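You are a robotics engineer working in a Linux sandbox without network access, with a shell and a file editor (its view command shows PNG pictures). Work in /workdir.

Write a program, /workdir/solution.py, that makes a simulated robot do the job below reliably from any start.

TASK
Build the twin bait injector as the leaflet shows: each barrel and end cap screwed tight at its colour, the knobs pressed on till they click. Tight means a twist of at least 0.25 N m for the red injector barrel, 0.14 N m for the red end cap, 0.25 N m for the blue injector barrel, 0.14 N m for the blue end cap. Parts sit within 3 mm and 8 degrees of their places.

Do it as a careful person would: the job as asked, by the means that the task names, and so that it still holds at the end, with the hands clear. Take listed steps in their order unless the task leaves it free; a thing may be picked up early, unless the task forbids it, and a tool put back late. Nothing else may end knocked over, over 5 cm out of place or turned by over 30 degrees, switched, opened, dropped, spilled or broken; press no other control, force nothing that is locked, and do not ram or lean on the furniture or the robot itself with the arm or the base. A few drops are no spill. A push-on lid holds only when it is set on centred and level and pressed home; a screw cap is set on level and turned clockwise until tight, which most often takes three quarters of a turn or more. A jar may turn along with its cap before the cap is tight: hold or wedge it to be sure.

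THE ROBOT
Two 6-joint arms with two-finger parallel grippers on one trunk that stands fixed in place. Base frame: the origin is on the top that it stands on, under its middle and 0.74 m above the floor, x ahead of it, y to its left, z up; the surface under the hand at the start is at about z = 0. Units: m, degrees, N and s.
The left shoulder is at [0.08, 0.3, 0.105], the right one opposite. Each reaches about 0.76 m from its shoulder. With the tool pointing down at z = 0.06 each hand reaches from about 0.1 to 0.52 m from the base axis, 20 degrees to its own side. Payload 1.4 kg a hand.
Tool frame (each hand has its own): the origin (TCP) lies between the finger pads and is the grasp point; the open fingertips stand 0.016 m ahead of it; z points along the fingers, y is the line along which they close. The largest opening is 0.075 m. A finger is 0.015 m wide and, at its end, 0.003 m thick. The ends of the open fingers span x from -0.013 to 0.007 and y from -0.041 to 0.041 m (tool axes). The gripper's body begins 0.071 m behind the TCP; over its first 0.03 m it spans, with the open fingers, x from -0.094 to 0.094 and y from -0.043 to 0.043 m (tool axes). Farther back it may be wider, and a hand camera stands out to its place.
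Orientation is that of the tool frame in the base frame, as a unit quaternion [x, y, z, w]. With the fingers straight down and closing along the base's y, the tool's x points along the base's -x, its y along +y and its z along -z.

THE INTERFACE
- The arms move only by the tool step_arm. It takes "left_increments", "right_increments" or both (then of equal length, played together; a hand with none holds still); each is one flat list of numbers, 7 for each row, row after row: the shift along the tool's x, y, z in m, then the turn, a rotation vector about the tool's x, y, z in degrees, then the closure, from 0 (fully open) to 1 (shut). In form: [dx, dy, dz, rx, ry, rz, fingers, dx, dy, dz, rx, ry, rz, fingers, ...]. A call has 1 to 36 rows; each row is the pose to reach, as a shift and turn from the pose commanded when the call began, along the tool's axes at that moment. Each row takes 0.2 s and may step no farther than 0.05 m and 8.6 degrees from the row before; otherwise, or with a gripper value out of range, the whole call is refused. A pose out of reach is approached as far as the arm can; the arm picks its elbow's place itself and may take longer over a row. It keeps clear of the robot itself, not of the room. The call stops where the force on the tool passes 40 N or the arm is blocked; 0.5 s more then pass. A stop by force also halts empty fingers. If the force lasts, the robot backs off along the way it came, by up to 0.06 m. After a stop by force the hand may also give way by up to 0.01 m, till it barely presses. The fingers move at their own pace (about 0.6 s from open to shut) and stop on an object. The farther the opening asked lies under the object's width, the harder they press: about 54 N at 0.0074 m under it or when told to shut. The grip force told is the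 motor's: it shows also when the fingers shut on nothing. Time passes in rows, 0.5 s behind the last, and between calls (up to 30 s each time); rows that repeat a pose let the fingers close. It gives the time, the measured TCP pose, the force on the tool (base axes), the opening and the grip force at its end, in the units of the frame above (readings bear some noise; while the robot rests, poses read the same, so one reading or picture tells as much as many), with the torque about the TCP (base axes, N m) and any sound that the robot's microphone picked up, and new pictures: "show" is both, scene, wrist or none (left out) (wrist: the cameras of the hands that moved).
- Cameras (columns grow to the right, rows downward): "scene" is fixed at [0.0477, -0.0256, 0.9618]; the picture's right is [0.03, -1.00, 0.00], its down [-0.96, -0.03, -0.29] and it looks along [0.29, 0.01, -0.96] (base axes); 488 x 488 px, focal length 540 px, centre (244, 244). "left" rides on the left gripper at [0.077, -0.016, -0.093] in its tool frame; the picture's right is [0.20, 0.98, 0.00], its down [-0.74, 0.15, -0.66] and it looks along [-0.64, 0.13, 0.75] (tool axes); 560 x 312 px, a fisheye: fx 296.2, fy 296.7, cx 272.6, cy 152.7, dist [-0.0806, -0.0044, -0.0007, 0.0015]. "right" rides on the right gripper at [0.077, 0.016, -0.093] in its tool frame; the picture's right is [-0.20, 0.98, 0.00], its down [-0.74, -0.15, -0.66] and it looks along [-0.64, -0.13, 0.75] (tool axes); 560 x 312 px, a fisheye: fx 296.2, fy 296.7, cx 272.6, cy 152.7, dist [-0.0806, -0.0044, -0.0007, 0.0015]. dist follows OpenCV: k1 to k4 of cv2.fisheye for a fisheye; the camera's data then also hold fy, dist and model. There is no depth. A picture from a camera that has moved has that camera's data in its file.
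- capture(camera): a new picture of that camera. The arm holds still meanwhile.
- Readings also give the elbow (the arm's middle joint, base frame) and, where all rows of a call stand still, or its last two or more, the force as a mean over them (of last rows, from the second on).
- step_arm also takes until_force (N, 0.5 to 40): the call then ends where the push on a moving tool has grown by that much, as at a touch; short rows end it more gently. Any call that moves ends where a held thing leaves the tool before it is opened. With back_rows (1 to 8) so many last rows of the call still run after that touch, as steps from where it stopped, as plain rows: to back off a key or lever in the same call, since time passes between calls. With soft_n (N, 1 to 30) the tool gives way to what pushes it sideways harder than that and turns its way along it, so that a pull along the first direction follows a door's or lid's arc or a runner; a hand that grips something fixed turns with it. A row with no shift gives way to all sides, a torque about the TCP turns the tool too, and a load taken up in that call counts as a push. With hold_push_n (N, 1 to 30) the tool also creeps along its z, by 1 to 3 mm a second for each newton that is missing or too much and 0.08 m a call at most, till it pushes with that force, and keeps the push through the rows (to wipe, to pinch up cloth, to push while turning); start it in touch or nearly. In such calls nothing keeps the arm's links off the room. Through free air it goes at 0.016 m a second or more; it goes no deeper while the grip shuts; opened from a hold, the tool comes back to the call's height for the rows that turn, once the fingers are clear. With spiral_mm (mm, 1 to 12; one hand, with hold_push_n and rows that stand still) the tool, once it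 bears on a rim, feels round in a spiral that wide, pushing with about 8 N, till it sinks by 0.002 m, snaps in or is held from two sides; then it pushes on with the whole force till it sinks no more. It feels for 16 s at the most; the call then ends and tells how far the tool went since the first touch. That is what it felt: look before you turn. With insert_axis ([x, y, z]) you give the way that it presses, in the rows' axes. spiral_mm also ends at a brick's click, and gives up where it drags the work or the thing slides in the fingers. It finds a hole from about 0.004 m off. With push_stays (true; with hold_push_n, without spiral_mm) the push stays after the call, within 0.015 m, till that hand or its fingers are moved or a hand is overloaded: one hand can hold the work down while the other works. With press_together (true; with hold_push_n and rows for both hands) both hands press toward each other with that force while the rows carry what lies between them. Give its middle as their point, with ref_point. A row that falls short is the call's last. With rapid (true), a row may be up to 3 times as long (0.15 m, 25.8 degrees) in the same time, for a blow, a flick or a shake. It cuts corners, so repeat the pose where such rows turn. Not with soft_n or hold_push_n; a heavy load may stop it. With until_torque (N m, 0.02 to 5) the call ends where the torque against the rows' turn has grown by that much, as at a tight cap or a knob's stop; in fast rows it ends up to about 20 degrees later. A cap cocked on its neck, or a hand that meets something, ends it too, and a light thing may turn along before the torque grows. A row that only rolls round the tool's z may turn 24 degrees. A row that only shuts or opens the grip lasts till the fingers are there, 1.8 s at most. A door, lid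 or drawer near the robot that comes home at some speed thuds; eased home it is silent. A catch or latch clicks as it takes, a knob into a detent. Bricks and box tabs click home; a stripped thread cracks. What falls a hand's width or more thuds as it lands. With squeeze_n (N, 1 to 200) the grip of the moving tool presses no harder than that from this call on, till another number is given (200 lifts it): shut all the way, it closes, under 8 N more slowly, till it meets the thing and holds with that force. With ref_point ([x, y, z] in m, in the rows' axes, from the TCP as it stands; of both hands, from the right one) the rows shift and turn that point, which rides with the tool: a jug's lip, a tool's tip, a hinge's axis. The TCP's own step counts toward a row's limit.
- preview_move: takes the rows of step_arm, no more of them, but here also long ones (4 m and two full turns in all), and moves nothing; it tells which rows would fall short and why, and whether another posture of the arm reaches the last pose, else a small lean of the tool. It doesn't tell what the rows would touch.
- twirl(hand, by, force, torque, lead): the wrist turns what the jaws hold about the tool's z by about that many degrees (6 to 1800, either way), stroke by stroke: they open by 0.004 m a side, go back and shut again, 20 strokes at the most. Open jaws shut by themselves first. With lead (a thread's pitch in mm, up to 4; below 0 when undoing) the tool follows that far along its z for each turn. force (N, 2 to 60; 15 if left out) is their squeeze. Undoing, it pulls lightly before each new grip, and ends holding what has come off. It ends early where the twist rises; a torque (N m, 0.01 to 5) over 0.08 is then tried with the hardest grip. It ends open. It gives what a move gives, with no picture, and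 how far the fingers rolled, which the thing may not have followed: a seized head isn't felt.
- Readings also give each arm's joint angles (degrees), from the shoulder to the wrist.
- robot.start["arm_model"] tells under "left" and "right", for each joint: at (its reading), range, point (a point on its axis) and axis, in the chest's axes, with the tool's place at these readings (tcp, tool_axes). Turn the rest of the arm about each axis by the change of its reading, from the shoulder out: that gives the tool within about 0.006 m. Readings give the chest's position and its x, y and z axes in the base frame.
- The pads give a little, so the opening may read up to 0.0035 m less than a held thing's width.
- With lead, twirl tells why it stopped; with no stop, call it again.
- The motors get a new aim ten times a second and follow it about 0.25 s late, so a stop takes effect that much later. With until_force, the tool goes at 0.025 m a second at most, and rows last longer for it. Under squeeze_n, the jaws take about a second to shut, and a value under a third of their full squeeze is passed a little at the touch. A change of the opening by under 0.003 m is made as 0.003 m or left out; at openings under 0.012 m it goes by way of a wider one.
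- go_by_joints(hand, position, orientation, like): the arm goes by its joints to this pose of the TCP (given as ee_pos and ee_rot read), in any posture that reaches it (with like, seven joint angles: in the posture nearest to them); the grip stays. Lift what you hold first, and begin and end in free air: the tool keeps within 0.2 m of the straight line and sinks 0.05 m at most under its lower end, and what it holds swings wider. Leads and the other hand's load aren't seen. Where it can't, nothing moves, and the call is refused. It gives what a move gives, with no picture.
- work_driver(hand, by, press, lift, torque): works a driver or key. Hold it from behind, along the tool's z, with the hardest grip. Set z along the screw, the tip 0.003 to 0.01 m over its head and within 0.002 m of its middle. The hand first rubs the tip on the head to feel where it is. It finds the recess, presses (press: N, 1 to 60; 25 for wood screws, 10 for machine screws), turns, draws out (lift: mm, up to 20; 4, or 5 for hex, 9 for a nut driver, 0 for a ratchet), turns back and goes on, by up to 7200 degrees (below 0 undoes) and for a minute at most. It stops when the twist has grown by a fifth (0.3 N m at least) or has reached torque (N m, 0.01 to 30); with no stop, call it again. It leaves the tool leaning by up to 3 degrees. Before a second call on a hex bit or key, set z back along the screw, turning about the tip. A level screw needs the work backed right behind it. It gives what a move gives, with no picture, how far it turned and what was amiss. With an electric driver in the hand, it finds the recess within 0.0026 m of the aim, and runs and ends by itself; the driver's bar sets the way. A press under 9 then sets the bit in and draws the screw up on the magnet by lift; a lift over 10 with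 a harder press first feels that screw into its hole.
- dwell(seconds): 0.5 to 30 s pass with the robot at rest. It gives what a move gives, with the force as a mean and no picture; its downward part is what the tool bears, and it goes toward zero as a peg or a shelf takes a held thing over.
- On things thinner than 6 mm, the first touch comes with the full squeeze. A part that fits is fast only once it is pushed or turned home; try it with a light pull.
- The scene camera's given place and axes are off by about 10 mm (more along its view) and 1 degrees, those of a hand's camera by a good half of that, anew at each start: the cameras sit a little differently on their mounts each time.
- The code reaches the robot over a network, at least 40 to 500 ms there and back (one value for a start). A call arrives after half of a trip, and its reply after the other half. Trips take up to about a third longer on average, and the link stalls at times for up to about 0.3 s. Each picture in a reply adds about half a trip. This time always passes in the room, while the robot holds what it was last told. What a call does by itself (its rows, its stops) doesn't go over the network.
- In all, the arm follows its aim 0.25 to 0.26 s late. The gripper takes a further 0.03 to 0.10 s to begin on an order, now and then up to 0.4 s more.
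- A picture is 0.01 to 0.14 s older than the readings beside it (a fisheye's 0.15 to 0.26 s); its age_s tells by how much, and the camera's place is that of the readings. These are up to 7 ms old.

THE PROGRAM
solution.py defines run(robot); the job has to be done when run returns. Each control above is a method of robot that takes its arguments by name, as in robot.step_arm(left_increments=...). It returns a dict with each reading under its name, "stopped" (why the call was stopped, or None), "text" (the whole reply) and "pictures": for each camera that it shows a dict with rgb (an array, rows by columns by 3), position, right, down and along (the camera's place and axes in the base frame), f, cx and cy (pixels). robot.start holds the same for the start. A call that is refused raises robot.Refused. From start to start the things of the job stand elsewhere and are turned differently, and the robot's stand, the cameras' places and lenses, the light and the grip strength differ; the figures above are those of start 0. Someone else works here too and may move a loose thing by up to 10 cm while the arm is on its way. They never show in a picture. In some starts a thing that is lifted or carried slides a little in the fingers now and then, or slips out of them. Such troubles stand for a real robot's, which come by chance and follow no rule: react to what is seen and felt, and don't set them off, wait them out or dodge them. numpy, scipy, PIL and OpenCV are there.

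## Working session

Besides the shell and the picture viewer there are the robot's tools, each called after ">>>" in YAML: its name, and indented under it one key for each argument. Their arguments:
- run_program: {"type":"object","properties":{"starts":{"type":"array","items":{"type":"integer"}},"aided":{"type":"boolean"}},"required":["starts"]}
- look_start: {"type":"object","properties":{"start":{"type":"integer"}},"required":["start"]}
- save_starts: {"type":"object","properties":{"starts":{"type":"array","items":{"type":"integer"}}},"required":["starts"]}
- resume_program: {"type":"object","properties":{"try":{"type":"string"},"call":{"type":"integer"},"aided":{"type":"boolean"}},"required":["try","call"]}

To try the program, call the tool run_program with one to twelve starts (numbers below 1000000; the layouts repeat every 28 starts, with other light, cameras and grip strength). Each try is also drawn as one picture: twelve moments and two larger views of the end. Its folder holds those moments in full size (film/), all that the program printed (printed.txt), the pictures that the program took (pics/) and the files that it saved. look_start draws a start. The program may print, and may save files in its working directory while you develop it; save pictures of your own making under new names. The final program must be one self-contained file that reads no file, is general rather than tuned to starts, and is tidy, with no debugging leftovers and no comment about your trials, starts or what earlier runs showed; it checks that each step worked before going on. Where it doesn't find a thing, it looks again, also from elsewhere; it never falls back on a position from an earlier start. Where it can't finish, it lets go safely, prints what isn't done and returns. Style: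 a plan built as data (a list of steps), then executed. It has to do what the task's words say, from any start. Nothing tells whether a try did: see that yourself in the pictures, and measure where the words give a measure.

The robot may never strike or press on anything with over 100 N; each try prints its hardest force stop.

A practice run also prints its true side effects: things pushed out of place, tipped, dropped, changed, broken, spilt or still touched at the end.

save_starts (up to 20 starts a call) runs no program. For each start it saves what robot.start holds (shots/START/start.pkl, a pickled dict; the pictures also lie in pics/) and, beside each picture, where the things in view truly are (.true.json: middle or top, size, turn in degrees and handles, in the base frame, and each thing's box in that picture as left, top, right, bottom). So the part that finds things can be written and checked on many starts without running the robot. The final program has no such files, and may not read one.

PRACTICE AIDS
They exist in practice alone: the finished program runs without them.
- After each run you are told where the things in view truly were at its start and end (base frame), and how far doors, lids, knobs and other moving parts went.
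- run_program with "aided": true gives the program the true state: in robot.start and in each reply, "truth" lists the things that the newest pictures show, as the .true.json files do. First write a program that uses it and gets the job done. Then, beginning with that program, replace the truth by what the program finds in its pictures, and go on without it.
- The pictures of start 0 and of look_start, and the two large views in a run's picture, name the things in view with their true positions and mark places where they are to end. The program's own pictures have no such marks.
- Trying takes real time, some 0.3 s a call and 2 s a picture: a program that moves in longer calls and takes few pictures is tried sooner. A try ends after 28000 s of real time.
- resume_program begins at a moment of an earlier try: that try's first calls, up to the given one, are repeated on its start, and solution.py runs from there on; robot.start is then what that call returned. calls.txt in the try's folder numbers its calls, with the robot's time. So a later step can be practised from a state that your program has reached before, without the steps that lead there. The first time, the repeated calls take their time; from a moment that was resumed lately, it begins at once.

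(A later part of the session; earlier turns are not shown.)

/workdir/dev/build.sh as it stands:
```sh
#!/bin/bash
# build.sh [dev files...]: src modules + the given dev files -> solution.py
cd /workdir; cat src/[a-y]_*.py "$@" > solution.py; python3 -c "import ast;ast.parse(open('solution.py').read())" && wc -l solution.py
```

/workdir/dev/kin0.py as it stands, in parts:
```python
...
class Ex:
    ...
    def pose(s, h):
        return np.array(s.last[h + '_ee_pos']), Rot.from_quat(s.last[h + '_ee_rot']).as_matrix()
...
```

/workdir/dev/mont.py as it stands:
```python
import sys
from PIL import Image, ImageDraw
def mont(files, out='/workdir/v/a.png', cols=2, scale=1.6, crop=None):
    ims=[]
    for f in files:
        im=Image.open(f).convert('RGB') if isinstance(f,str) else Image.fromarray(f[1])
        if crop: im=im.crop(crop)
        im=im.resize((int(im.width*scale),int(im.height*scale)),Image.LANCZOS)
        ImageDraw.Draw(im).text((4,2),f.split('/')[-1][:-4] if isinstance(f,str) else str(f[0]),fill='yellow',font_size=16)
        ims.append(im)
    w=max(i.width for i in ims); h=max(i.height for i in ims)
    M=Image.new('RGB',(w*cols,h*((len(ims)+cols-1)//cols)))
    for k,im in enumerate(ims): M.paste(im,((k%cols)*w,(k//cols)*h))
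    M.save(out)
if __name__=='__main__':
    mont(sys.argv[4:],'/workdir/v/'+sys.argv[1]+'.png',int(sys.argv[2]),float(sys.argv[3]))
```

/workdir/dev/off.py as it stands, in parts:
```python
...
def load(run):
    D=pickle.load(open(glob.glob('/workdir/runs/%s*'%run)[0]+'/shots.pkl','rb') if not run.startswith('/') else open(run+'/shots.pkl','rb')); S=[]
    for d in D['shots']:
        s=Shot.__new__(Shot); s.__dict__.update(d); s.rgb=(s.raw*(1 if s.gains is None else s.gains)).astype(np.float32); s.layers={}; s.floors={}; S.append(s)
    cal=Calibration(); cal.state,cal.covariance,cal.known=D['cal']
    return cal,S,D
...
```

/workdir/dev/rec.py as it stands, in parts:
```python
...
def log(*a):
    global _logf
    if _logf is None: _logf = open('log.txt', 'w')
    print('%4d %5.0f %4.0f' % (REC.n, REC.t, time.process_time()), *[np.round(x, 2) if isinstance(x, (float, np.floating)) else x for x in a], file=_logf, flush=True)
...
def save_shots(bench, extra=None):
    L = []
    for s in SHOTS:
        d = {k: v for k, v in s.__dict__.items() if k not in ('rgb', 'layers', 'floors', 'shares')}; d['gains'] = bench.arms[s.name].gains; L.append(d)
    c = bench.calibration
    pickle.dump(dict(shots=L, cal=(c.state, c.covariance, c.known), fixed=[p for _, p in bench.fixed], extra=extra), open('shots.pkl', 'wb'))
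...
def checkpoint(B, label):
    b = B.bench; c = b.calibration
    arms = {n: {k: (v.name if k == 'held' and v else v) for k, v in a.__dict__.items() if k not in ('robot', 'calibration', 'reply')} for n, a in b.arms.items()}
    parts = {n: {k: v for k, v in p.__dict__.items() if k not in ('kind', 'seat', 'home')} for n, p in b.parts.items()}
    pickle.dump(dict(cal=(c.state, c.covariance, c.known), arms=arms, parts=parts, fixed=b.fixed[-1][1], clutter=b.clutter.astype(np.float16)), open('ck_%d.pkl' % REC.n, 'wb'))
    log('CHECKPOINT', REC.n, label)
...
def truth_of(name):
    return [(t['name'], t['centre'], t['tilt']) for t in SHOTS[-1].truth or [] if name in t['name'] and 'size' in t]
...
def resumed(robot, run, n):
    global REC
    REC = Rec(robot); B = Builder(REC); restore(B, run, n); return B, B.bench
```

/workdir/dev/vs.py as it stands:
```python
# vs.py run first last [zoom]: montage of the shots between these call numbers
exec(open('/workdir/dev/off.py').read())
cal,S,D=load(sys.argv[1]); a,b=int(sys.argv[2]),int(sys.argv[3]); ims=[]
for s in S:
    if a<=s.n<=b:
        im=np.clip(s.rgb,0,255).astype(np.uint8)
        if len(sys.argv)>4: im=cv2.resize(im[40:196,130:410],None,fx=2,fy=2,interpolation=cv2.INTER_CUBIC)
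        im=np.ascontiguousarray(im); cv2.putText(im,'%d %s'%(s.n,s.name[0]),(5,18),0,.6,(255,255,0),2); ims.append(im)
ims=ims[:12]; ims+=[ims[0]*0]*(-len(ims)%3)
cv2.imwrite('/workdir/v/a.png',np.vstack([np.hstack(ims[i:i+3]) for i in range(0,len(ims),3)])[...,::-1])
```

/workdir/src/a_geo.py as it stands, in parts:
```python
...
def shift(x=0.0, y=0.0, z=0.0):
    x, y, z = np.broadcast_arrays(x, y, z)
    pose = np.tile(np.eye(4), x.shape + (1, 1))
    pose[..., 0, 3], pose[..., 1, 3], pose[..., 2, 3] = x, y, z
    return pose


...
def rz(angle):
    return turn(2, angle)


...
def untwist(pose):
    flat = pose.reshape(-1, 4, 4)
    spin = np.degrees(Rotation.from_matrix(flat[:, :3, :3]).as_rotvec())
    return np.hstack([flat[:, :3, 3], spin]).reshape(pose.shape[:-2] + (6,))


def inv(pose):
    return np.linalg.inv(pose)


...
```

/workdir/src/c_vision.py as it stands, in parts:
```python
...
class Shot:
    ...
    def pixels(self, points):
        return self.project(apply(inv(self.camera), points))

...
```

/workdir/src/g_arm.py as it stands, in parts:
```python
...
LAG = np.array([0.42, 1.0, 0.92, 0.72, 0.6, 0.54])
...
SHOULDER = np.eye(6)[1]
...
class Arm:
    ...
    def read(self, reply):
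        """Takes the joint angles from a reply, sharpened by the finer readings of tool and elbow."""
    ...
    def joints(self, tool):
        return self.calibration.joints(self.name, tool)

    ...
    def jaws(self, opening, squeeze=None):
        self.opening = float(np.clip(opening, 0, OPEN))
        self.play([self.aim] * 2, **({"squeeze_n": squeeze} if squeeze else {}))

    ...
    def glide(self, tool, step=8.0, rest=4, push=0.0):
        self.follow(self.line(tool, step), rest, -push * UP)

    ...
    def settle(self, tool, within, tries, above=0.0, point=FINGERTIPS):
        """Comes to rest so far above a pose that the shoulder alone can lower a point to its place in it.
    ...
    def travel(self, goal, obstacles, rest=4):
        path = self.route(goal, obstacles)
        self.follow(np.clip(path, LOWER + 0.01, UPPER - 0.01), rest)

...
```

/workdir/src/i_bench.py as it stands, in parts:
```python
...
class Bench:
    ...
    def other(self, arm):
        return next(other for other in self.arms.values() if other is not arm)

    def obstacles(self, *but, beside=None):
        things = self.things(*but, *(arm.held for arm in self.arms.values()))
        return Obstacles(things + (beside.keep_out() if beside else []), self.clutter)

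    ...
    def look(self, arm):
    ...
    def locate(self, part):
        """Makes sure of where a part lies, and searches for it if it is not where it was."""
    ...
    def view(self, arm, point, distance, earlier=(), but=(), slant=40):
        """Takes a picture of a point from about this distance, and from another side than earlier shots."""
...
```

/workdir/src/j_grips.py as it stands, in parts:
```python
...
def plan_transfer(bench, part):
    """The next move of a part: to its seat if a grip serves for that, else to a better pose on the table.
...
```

View /workdir/v/a.png

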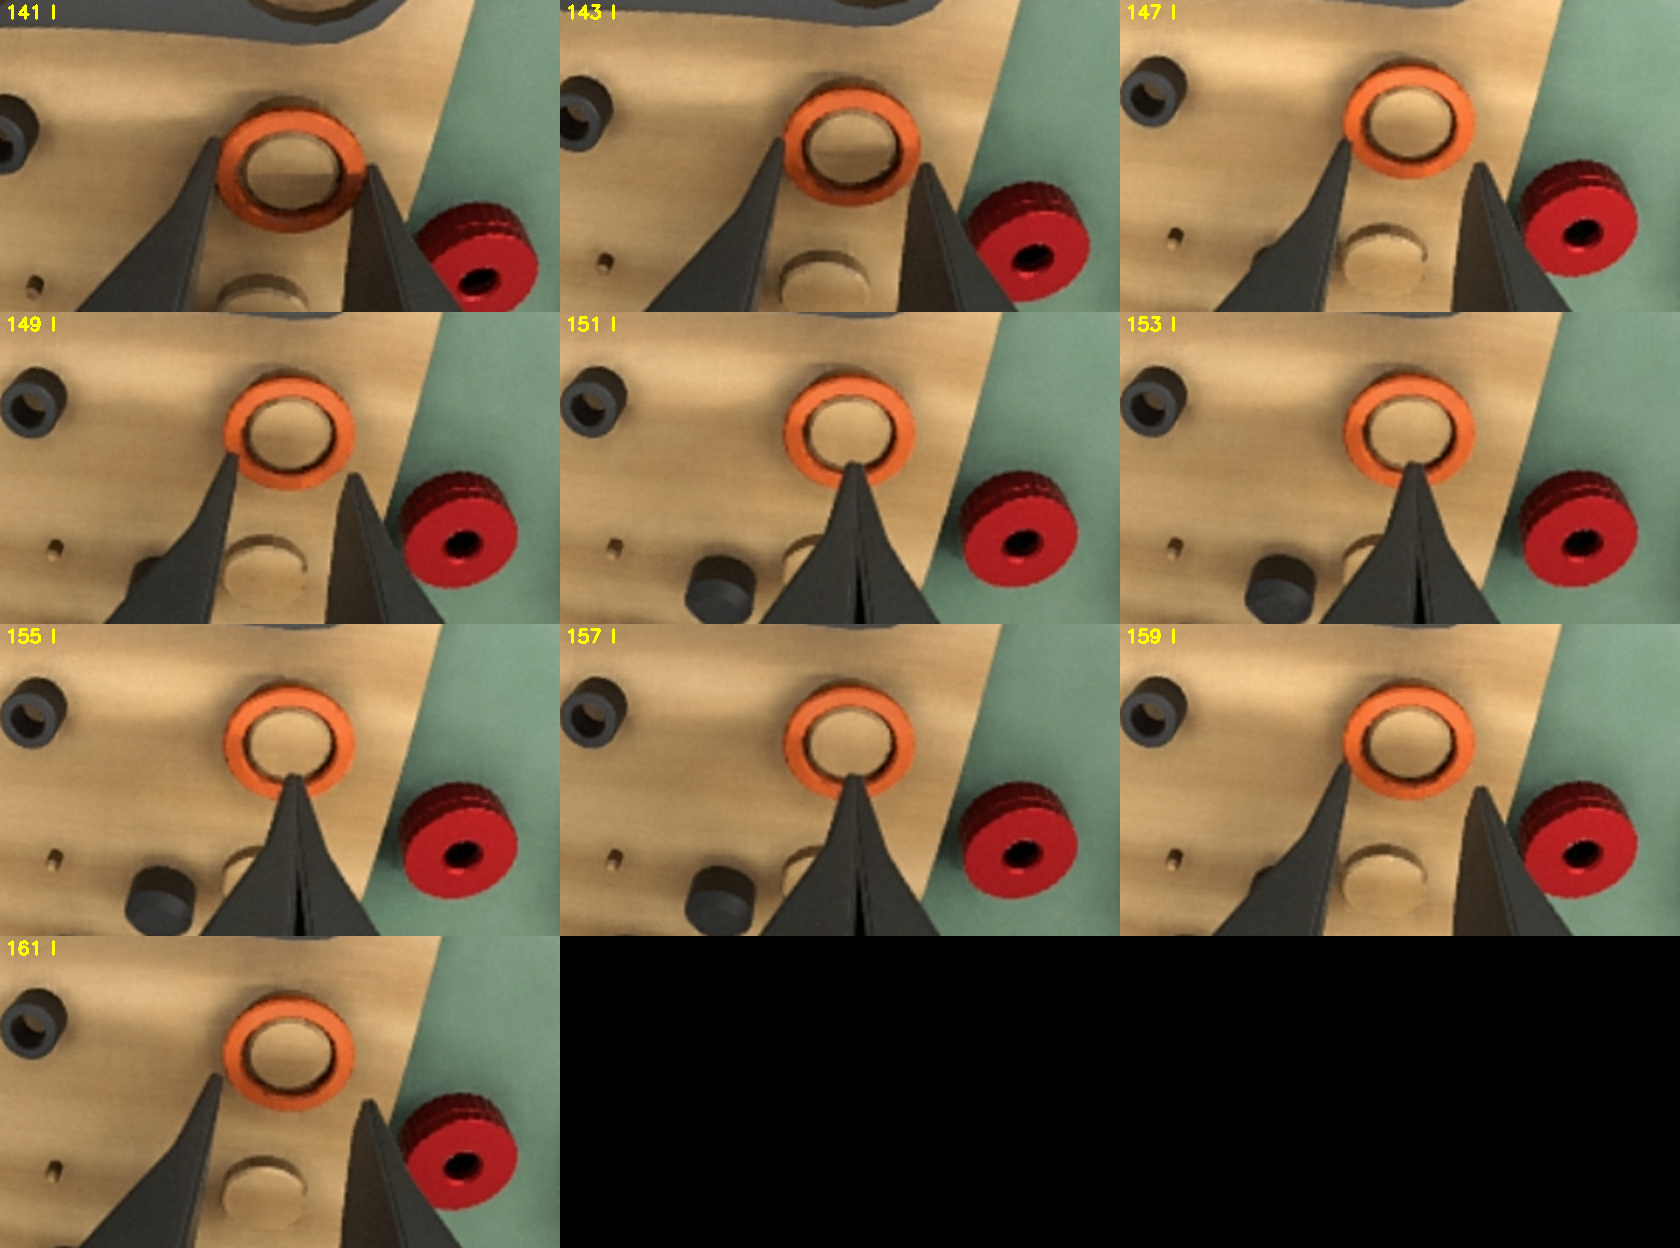

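```bash
cd /workdir && cat > dev/e12.py <<'EOF'
def run(robot):
    B, b = resumed(robot, '018_start24', 122)
    def T(f, *x, **k):
        try: f(*x, **k)
        except Failure as e: log('   STOP', str(e)[25:90])
    try:
        p = b.parts['ring at red']; b.locate(p); t = plan_transfer(b, p); a = t.arm; tool = t.start @ inv(t.grip); a.opening = t.opening
        a.travel(a.joints(shift(z=35) @ tool), b.obstacles()); b.look(a); a.glide(shift(z=6) @ tool, rest=0)
        def L(*x): log(*x, a.width, a.reply['left_grasp_force'], untwist(inv(tool) @ a.tool)[:3], a.reply['text'][-200:] if 'sound' in a.reply['text'] else '')
        for h in (-3, 1.5, 3, 4, 5, 6):
            a.settle(shift(z=h) @ tool, .8, 3); T(a.jaws, 0, 4); L('grip', h); T(a.jaws, 0, 15); L('   harder', h); b.look(a); T(a.jaws, 48)
        log(truth_of('ring'))
    except Exception: log(traceback.format_exc())
    save_shots(b)
EOF
dev/build.sh dev/rec.py dev/e12.py
```

```text
2058 solution.py
```

>>> resume_program:
  try: "018_start24"
  call: 122
  aided: true

```text
start 24: the program ran to its end; ended at 365 s after 38 calls; force stops 0; side effects: none; picture: runs/022_start24/film.png
truly, at the start (base frame, m): blending block middle [0.288, 0.044, 0.024], turned -152.0 degrees; nozzle insert middle [0.24, 0.371, 0.01], turned -84.0 degrees; seal ring middle [0.274, 0.301, 0.023], turned -90.0 degrees; plunger rod middle [0.397, 0.225, 0.067], turned -90.0 degrees; barrel brace middle [0.217, 0.264, 0.024], turned -90.0 degrees; nozzle insert middle [0.31, -0.145, 0.01], turned 46.0 degrees; seal ring middle [0.236, -0.294, 0.023], turned -86.0 degrees; plunger rod middle [0.354, -0.21, 0.067], turned -86.0 degrees; link bar middle [0.177, -0.259, 0.024], turned -86.0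 degrees; red injector barrel middle [0.397, 0.301, 0.055], turned -90.0 degrees; red end cap middle [0.313, 0.367, 0.008], turned 126.0 degrees; push knob middle [0.342, 0.266, 0.023], turned 98.0 degrees; blue injector barrel middle [0.38, -0.304, 0.031], turned -167.0 degrees; blue end cap middle [0.312, -0.34, 0.015], turned -160.0 degrees; push knob middle [0.249, -0.124, 0.012], turned 174.0 degrees; injector parts board middle [0.309, 0.263, 0.012], turned -90.0 degrees
truly, at the end (base frame, m): blending block middle [0.229, 0.026, 0.024], turned -90.0 degrees; nozzle insert middle [0.228, 0.061, 0.048], turned 119.0 degrees; seal ring middle [0.275, 0.302, 0.023], turned -85.0 degrees; plunger rod middle [0.397, 0.225, 0.067], turned -90.0 degrees; barrel brace middle [0.217, 0.264, 0.024], turned -90.0 degrees; nozzle insert middle [0.228, -0.007, 0.048], turned 60.0 degrees; seal ring middle [0.236, -0.294, 0.023], turned -86.0 degrees; plunger rod middle [0.354, -0.21, 0.067], turned -86.0 degrees; link bar middle [0.177, -0.259, 0.024], turned -86.0 degrees; red injector barrel middle [0.397, 0.301, 0.055], turned -90.0 degrees; red end cap middle [0.313, 0.367, 0.008], turned 126.0 degrees; push knob middle [0.342, 0.266, 0.023], turned 98.0 degrees; blue injector barrel middle [0.38, -0.304, 0.031], turned -167.0 degrees; blue end cap middle [0.312, -0.34, 0.015], turned -160.0 degrees; push knob middle [0.249, -0.124, 0.012], turned 174.0 degrees; injector parts board middle [0.309, 0.263, 0.012], turned -90.0 degrees
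```

```bash
cd /workdir && cut -c1-220 runs/022_start24/log.txt | grep -v "\^\^\|File\|look {\|settle"; python3 dev/vs.py 022_start24 130 190 z
```

```text
 127   308    2 inspect ring at red 2 0.82 0 [269.95 301.45  21.41] 0.31 24.96
 132   321    3 grip -3 35.3 7.4 [-0.18  0.52  3.93] 
 133   322    3    harder -3 35.0 15.9 [-0.44  0.64  3.84] 
 137   330    3 grip 1.5 35.0 8.6 [-0.89 -0.42 -2.55] 
 138   331    3    harder 1.5 34.6 16.5 [-0.77 -0.44 -2.41] 
 142   338    3 grip 3 35.3 3.5 [-0.59  0.27 -1.98] 
 143   339    3    harder 3 34.6 14.0 [-0.72  0.18 -2.05] 
 147   346    3 grip 4 35.3 3.7 [ 0.52  0.48 -3.74] 
 148   347    3    harder 4 35.0 15.1 [ 0.45  0.49 -3.75] 
 152   354    3 grip 5 35.3 3.2 [ 0.12 -0.2  -5.14] 
 153   355    3    harder 5 35.0 14.3 [ 0.04 -0.19 -5.15] 
 157   362    3 grip 6 35.3 2.6 [-0.41  0.14 -6.25] 
 158   364    3    harder 6 34.6 14.5 [-0.26  0.02 -6.23] 
 160   365    3 [('seal ring', [0.275, 0.302, 0.025], 5)]
```

View /workdir/v/a.png

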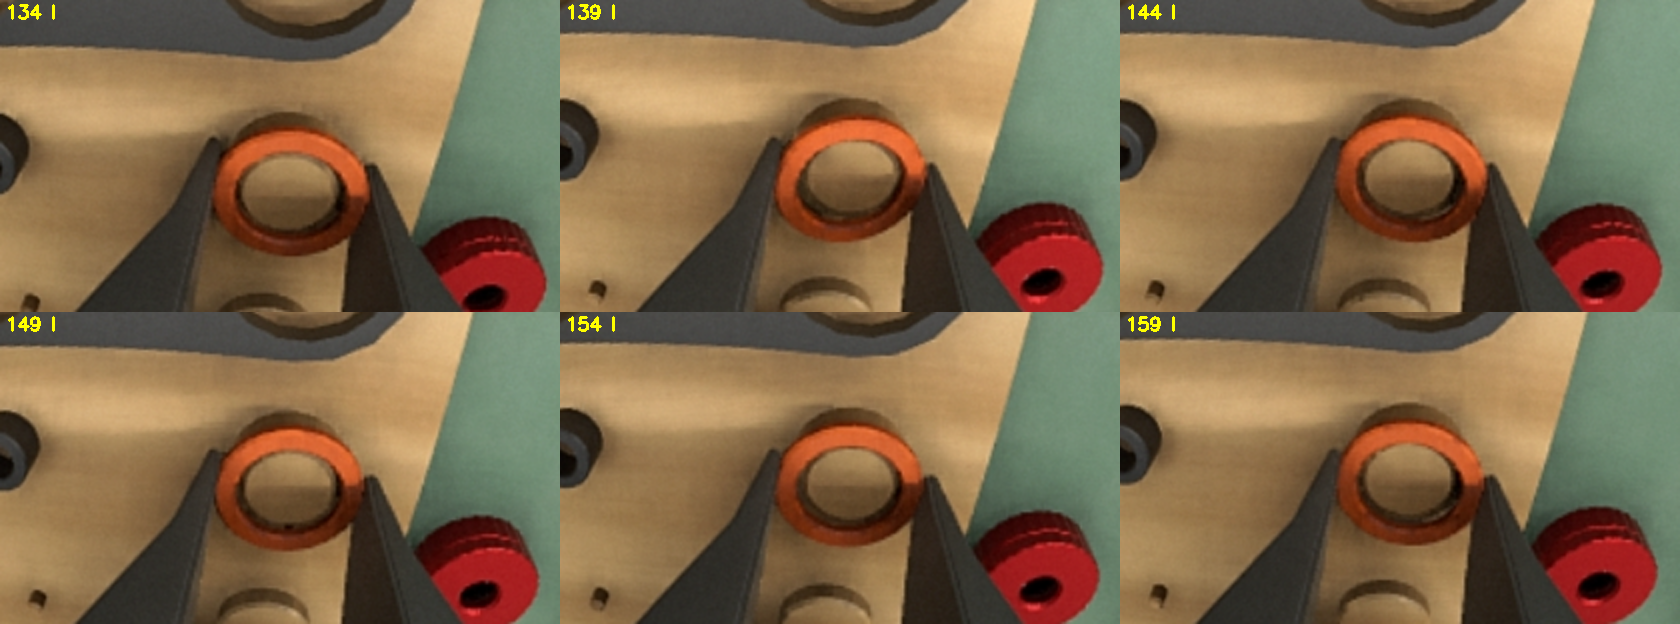

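```bash
cd /workdir && cat > dev/e12.py <<'EOF'
def run(robot):
    B, b = resumed(robot, '018_start24', 122)
    def T(f, *x, **k):
        try: f(*x, **k)
        except Failure as e: log('   STOP', str(e)[25:90])
    try:
        p = b.parts['ring at red']; b.locate(p); t = plan_transfer(b, p); a = t.arm; w = b.other(a); a.opening = t.opening
        tool = shift(*p.pose[:3, 3]) @ rz(90) @ inv(t.grip)
        a.travel(a.joints(shift(z=35) @ tool), b.obstacles()); b.look(a); a.glide(shift(z=6) @ tool, rest=0); log(a.q)
        def L(*x): log(*x, a.width, a.reply['left_grasp_force'], untwist(inv(tool) @ a.tool)[:3], a.reply['left_force']); b.look(w); log(truth_of('ring')[:1])
        a.settle(shift(z=1) @ tool, .8, 3); a.held = p; a.grip = inv(a.tool) @ p.pose; b.view(w, p.centre + [0, 0, 5], 160, [], [p], 75); a.held = None
        T(a.jaws, 0, 25); L('grip')
        for h in range(7):
            T(a.dip, 0.1) if 0 else T(a.play, [a.q - SHOULDER * (LAG + .3)] * 5); L('up')
    except Exception: log(traceback.format_exc())
    save_shots(b)
EOF
dev/build.sh dev/rec.py dev/e12.py
```

```text
2060 solution.py
```

>>> resume_program:
  try: "018_start24"
  call: 122
  aided: true

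```text
start 24: the program ran to its end; ended at 326 s after 11 calls; force stops 0; side effects: none; picture: runs/023_start24/film.png
truly, at the start (base frame, m): blending block middle [0.288, 0.044, 0.024], turned -152.0 degrees; nozzle insert middle [0.24, 0.371, 0.01], turned -84.0 degrees; seal ring middle [0.274, 0.301, 0.023], turned -90.0 degrees; plunger rod middle [0.397, 0.225, 0.067], turned -90.0 degrees; barrel brace middle [0.217, 0.264, 0.024], turned -90.0 degrees; nozzle insert middle [0.31, -0.145, 0.01], turned 46.0 degrees; seal ring middle [0.236, -0.294, 0.023], turned -86.0 degrees; plunger rod middle [0.354, -0.21, 0.067], turned -86.0 degrees; link bar middle [0.177, -0.259, 0.024], turned -86.0 degrees; red injector barrel middle [0.397, 0.301, 0.055], turned -90.0 degrees; red end cap middle [0.313, 0.367, 0.008], turned 126.0 degrees; push knob middle [0.342, 0.266, 0.023], turned 98.0 degrees; blue injector barrel middle [0.38, -0.304, 0.031], turned -167.0 degrees; blue end cap middle [0.312, -0.34, 0.015], turned -160.0 degrees; push knob middle [0.249, -0.124, 0.012], turned 174.0 degrees; injector parts board middle [0.309, 0.263, 0.012], turned -90.0 degrees
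truly, at the end (base frame, m): blending block middle [0.229, 0.026, 0.024], turned -90.0 degrees; nozzle insert middle [0.228, 0.061, 0.048], turned 119.0 degrees; seal ring middle [0.274, 0.301, 0.023], turned -90.0 degrees; plunger rod middle [0.397, 0.225, 0.067], turned -90.0 degrees; barrel brace middle [0.217, 0.263, 0.024], turned -90.0 degrees; nozzle insert middle [0.228, -0.007, 0.048], turned 60.0 degrees; seal ring middle [0.236, -0.294, 0.023], turned -86.0 degrees; plunger rod middle [0.354, -0.21, 0.067], turned -86.0 degrees; link bar middle [0.177, -0.259, 0.024], turned -86.0 degrees; red injector barrel middle [0.397, 0.301, 0.055], turned -90.0 degrees; red end cap middle [0.313, 0.367, 0.008], turned 126.0 degrees; push knob middle [0.342, 0.266, 0.023], turned 98.0 degrees; blue injector barrel middle [0.38, -0.304, 0.031], turned -167.0 degrees; blue end cap middle [0.312, -0.34, 0.015], turned -160.0 degrees; push knob middle [0.249, -0.124, 0.012], turned 174.0 degrees; injector parts board middle [0.309, 0.263, 0.012], turned -90.0 degrees
```

```bash
cd /workdir && cut -c1-220 runs/023_start24/log.txt | grep -v "\^\^\|File\|look {\|settle"; cat > /tmp/a.py <<'EOF'
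exec(open('/workdir/dev/off.py').read())
cal,S,D=load('023_start24'); ims=[]
for s in S:
    if s.name=='right':
        u,v=s.pixels(np.array([270,301.5,25])).astype(int); im=np.pad(np.clip(s.rgb,0,255).astype(np.uint8),((60,60),(60,60),(0,0)))
        ims.append(cv2.resize(im[v+60-26:v+60+26,u+60-40:u+60+40],None,fx=7,fy=7,interpolation=cv2.INTER_CUBIC))
ims+=[ims[0]*0]*(-len(ims)%3)
cv2.imwrite('/workdir/v/a.png',np.vstack([np.hstack(ims[i:i+3]) for i in range(0,len(ims),3)])[...,::-1])
EOF
python3 /tmp/a.py
```

```text
 127   308    2 inspect ring at red 2 0.84 0 [269.95 301.44  21.24] 0.26 42.72
 130   316    2 [ 11.02  -7.68 132.25  56.63   2.07  78.63]
 133   326    3 Traceback (most recent call last):
    raise Failure("no free view")
<run_path>.Failure: no free view
Traceback (most recent call last):
  File "/tmp/a.py", line 7, in <module>
    ims+=[ims[0]*0]*(-len(ims)%3)
          ~~~^^^
IndexError: list index out of range
```

View /workdir/v/a.png

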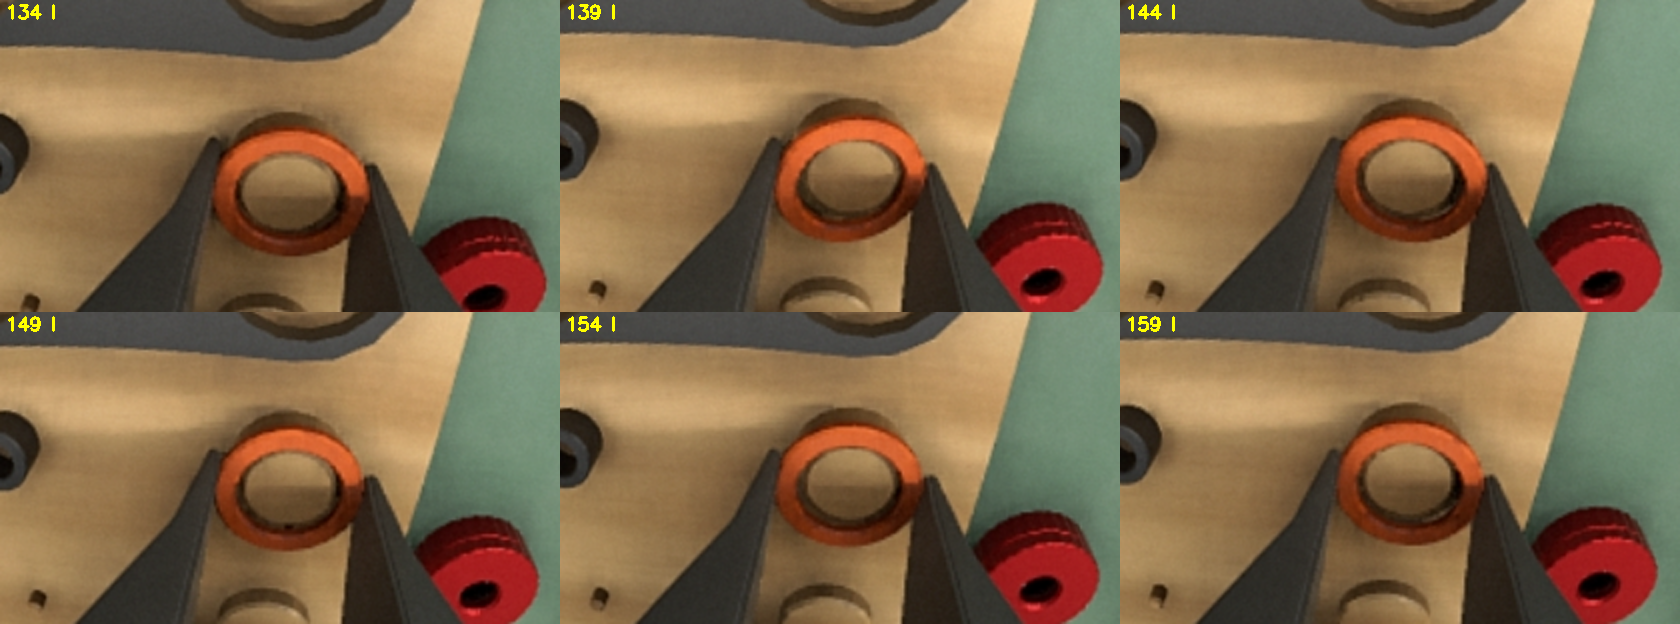

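```bash
cd /workdir && cat > dev/e12.py <<'EOF'
def run(robot):
    B, b = resumed(robot, '018_start24', 122)
    def T(f, *x, **k):
        try: f(*x, **k)
        except Failure as e: log('   STOP', str(e)[25:90])
    try:
        p = b.parts['ring at red']; b.locate(p); t = plan_transfer(b, p); a = t.arm; tool = t.start @ inv(t.grip); a.opening = t.opening
        a.travel(a.joints(shift(z=35) @ tool), b.obstacles()); b.look(a); a.glide(shift(z=6) @ tool, rest=0)
        def L(*x): r = a.reply; b.look(a); log(*x, a.width, r['left_grasp_force'], untwist(inv(tool) @ a.tool)[:3], r['left_force'], truth_of('ring')[0][1:])
        for sq, h in ((2, 2), (30, -3)):
            a.settle(shift(z=h) @ tool, .6, 4); T(a.jaws, 0, sq); T(a.jaws, 0, sq); L('grip')
            for k in range(5):
                T(a.play, [a.q - SHOULDER * (LAG + .45)] * 5); L('up')
            if a.width > 20: break
            a.jaws(50)
    except Exception: log(traceback.format_exc())
    save_shots(b)
EOF
dev/build.sh dev/rec.py dev/e12.py
```

```text
2061 solution.py
```

>>> resume_program:
  try: "018_start24"
  call: 122
  aided: true

```text
start 24: the program ran to its end; ended at 344 s after 25 calls; force stops 0; side effects: twin seal red is still touched; picture: runs/024_start24/film.png
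truly, at the start (base frame, m): blending block middle [0.288, 0.044, 0.024], turned -152.0 degrees; nozzle insert middle [0.24, 0.371, 0.01], turned -84.0 degrees; seal ring middle [0.274, 0.301, 0.023], turned -90.0 degrees; plunger rod middle [0.397, 0.225, 0.067], turned -90.0 degrees; barrel brace middle [0.217, 0.264, 0.024], turned -90.0 degrees; nozzle insert middle [0.31, -0.145, 0.01], turned 46.0 degrees; seal ring middle [0.236, -0.294, 0.023], turned -86.0 degrees; plunger rod middle [0.354, -0.21, 0.067], turned -86.0 degrees; link bar middle [0.177, -0.259, 0.024], turned -86.0 degrees; red injector barrel middle [0.397, 0.301, 0.055], turned -90.0 degrees; red end cap middle [0.313, 0.367, 0.008], turned 126.0 degrees; push knob middle [0.342, 0.266, 0.023], turned 98.0 degrees; blue injector barrel middle [0.38, -0.304, 0.031], turned -167.0 degrees; blue end cap middle [0.312, -0.34, 0.015], turned -160.0 degrees; push knob middle [0.249, -0.124, 0.012], turned 174.0 degrees; injector parts board middle [0.309, 0.263, 0.012], turned -90.0 degrees
truly, at the end (base frame, m): blending block middle [0.229, 0.026, 0.024], turned -90.0 degrees; nozzle insert middle [0.228, 0.061, 0.048], turned 119.0 degrees; seal ring middle [0.276, 0.302, 0.03], turned -79.0 degrees; plunger rod middle [0.397, 0.225, 0.067], turned -90.0 degrees; barrel brace middle [0.217, 0.263, 0.024], turned -90.0 degrees; nozzle insert middle [0.228, -0.007, 0.048], turned 60.0 degrees; seal ring middle [0.236, -0.294, 0.023], turned -86.0 degrees; plunger rod middle [0.354, -0.21, 0.067], turned -86.0 degrees; link bar middle [0.177, -0.259, 0.024], turned -86.0 degrees; red injector barrel middle [0.397, 0.301, 0.055], turned -90.0 degrees; red end cap middle [0.313, 0.367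, 0.008], turned 126.0 degrees; push knob middle [0.342, 0.266, 0.023], turned 98.0 degrees; blue injector barrel middle [0.38, -0.304, 0.031], turned -167.0 degrees; blue end cap middle [0.312, -0.34, 0.015], turned -160.0 degrees; push knob middle [0.249, -0.124, 0.012], turned 174.0 degrees; injector parts board middle [0.309, 0.263, 0.012], turned -90.0 degrees
```

```bash
cd /workdir && cut -c1-220 runs/024_start24/log.txt | grep -v "\^\^\|File\|look {\|settle"; python3 dev/vs.py 024_start24 130 190 z
```

```text
 127   308    2 inspect ring at red 2 0.83 0 [269.89 301.43  21.39] 0.29 36.02
 137   332    4 grip 35.3 6.5 [ 0.23  0.35 -1.49] [-3.6, 0.8, 0.4] ([0.274, 0.302, 0.023], 0)
 139   335    4 up 35.3 6.6 [-0.85  0.52 -3.79] [-0.3, -0.1, -0.7] ([0.275, 0.302, 0.024], 0)
 141   337    4 up 35.3 6.0 [-1.33  0.25 -5.26] [1.6, -0.7, 0.5] ([0.275, 0.302, 0.024], 2)
 143   340    4 up 22.0 2.3 [-2.05  0.84 -8.04] [1.5, -1.3, 0.2] ([0.274, 0.302, 0.026], 1)
 145   342    4 up 22.0 2.2 [-2.63  0.66 -9.88] [1.6, -0.4, 0.0] ([0.275, 0.302, 0.028], 1)
 147   344    4 up 22.0 2.2 [ -3.41   0.51 -11.75] [1.6, 0.9, -0.5] ([0.276, 0.302, 0.03], 1)
```

View /workdir/v/a.png

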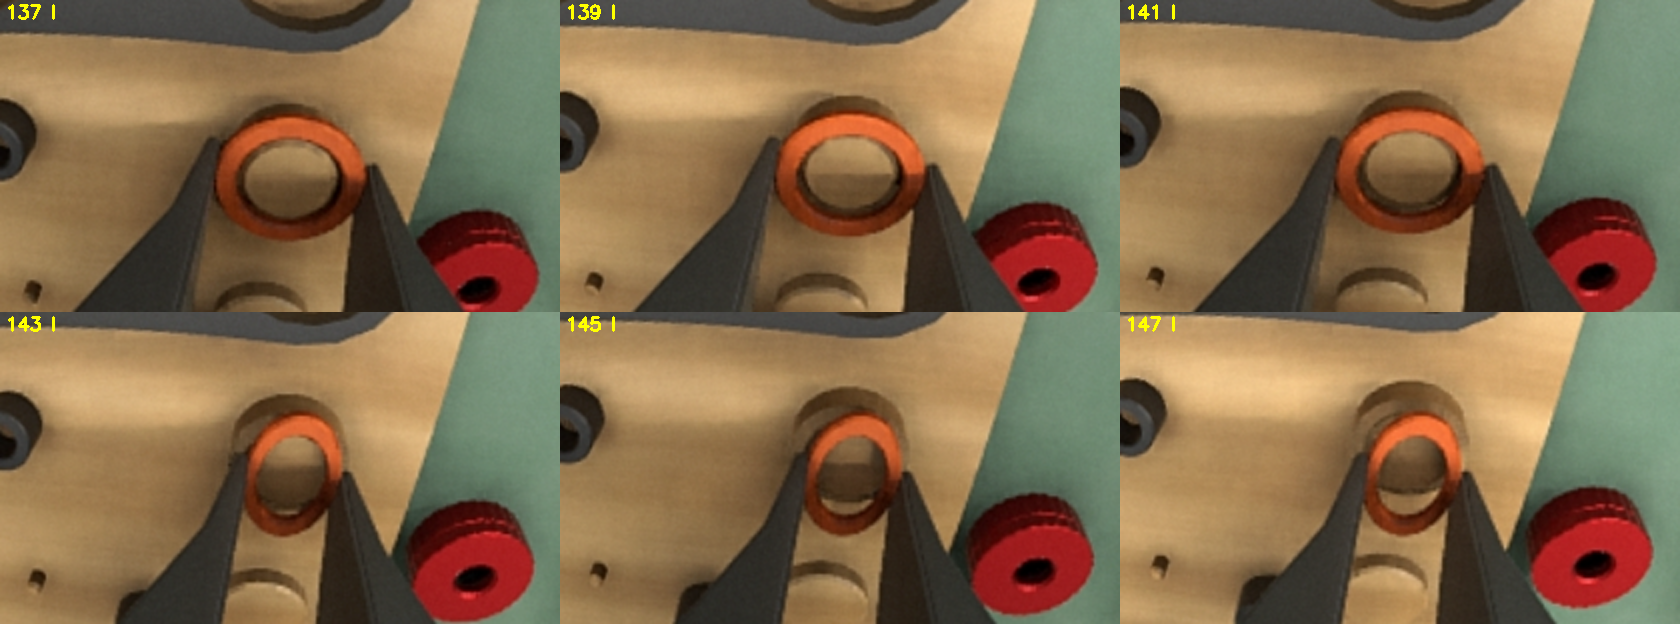

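```bash
cd /workdir && cat > dev/e12.py <<'EOF'
def run(robot):
    B, b = resumed(robot, '018_start24', 122)
    def T(f, *x, **k):
        try: f(*x, **k)
        except Failure as e: log('   STOP', str(e)[25:90])
    try:
        p = b.parts['ring at red']; b.locate(p); t = plan_transfer(b, p); a = t.arm; tool = t.start @ inv(t.grip); a.opening = t.opening
        a.travel(a.joints(shift(z=35) @ tool), b.obstacles()); b.look(a); a.glide(shift(z=6) @ tool, rest=0)
        def L(*x): r = a.reply; b.look(a); log(*x, a.width, r['left_grasp_force'], untwist(inv(tool) @ a.tool)[:3], truth_of('ring')[0][1:])
        a.settle(shift(z=-2) @ tool, .8, 4); T(a.jaws, 0, 1); L('grip')
        for k in range(8):
            T(a.play, [a.q - SHOULDER * (LAG + .45)] * 3); log('up', a.width, a.reply['left_grasp_force'], untwist(inv(tool) @ a.tool)[:3])
        L('lifted'); checkpoint(B, 'ring lifted')
        for op in (25, 28.1, 31.2, 34.3):
            T(a.jaws, op); L('open', op)
        T(a.glide, shift(z=50) @ tool); L('moved'); T(a.glide, shift(30, -30, 50) @ tool); L('moved'); T(a.settle, shift(30, -30, 50) @ tool, .1, 2); L('moved')
    except Exception: log(traceback.format_exc())
    save_shots(b)
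EOF
dev/build.sh dev/rec.py dev/e12.py
```

```text
2062 solution.py
```

>>> resume_program:
  try: "018_start24"
  call: 122
  aided: true

```text
start 24: the program ran to its end; ended at 355 s after 35 calls; force stops 0; side effects: none; picture: runs/025_start24/film.png
truly, at the start (base frame, m): blending block middle [0.288, 0.044, 0.024], turned -152.0 degrees; nozzle insert middle [0.24, 0.371, 0.01], turned -84.0 degrees; seal ring middle [0.274, 0.301, 0.023], turned -90.0 degrees; plunger rod middle [0.397, 0.225, 0.067], turned -90.0 degrees; barrel brace middle [0.217, 0.264, 0.024], turned -90.0 degrees; nozzle insert middle [0.31, -0.145, 0.01], turned 46.0 degrees; seal ring middle [0.236, -0.294, 0.023], turned -86.0 degrees; plunger rod middle [0.354, -0.21, 0.067], turned -86.0 degrees; link bar middle [0.177, -0.259, 0.024], turned -86.0 degrees; red injector barrel middle [0.397, 0.301, 0.055], turned -90.0 degrees; red end cap middle [0.313, 0.367, 0.008], turned 126.0 degrees; push knob middle [0.342, 0.266, 0.023], turned 98.0 degrees; blue injector barrel middle [0.38, -0.304, 0.031], turned -167.0 degrees; blue end cap middle [0.312, -0.34, 0.015], turned -160.0 degrees; push knob middle [0.249, -0.124, 0.012], turned 174.0 degrees; injector parts board middle [0.309, 0.263, 0.012], turned -90.0 degrees
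truly, at the end (base frame, m): blending block middle [0.229, 0.026, 0.024], turned -90.0 degrees; nozzle insert middle [0.228, 0.061, 0.048], turned 119.0 degrees; seal ring middle [0.282, 0.324, 0.02], turned -105.0 degrees; plunger rod middle [0.397, 0.225, 0.067], turned -90.0 degrees; barrel brace middle [0.217, 0.264, 0.024], turned -90.0 degrees; nozzle insert middle [0.228, -0.007, 0.048], turned 60.0 degrees; seal ring middle [0.236, -0.294, 0.023], turned -86.0 degrees; plunger rod middle [0.354, -0.21, 0.067], turned -86.0 degrees; link bar middle [0.177, -0.259, 0.024], turned -86.0 degrees; red injector barrel middle [0.397, 0.301, 0.055], turned -90.0 degrees; red end cap middle [0.313, 0.367, 0.008], turned 126.0 degrees; push knob middle [0.342, 0.266, 0.023], turned 98.0 degrees; blue injector barrel middle [0.38, -0.304, 0.031], turned -167.0 degrees; blue end cap middle [0.312, -0.34, 0.015], turned -160.0 degrees; push knob middle [0.249, -0.124, 0.012], turned 174.0 degrees; injector parts board middle [0.309, 0.263, 0.012], turned -90.0 degrees
```

```bash
cd /workdir && cut -c1-220 runs/025_start24/log.txt | grep -v "\^\^\|File\|look {\|settle"; python3 dev/vs.py 025_start24 130 190 z
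```

```text
 127   308    3 inspect ring at red 2 0.81 0 [269.85 301.5   21.5 ] 0.17 62.02
 133   321    4 grip 35.7 0.4 [-1.15  0.53  2.08] ([0.274, 0.302, 0.024], 2)
 134   323    4 up 35.0 8.4 [-2.1   0.57 -0.29]
 135   325    4 up 35.3 6.3 [-2.97  0.42 -2.31]
 136   327    4 up 35.0 9.2 [-3.51  0.44 -4.47]
 137   328    4 up 35.0 4.1 [-4.16  0.63 -6.59]
 138   330    4    STOP  stopped in row 3 (left hand): the held thing left the tool; the 
 138   330    4 up 19.4 0.0 [-4.94 -0.85 -9.28]
 139   332    4 up 5.3 59.6 [ -5.52  -1.86 -11.48]
 140   333    4 up 6.1 5.8 [ -6.29  -1.73 -13.88]
 141   334    4 up 6.1 6.2 [ -7.    -1.73 -16.16]
 142   334    4 lifted 6.1 6.2 [ -6.96  -1.73 -16.06] ([0.281, 0.315, 0.037], 13)
 142   334    4 CHECKPOINT 142 ring lifted
 144   336    4 open 25 25.1 0.0 [ -6.97  -1.75 -16.26] ([0.281, 0.324, 0.037], 12)
 146   338    4 open 28.1 28.1 0.0 [ -6.96  -1.76 -16.3 ] ([0.281, 0.325, 0.037], 12)
 148   339    4 open 31.2 31.2 0.1 [ -7.03  -1.77 -16.28] ([0.282, 0.324, 0.02], 22)
 150   341    4 open 34.3 33.8 0.2 [ -7.02  -1.78 -16.32] ([0.282, 0.324, 0.02], 22)
 152   344    5 moved 33.8 0.0 [  1.62  -0.73 -48.94] ([0.282, 0.324, 0.02], 22)
 154   347    5 moved 33.8 0.2 [-29.07 -30.44 -49.03] ([0.282, 0.324, 0.02], 22)
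 157   354    5 moved 33.8 0.2 [-29.85 -31.15 -50.7 ] ([0.282, 0.324, 0.02], 22)
```

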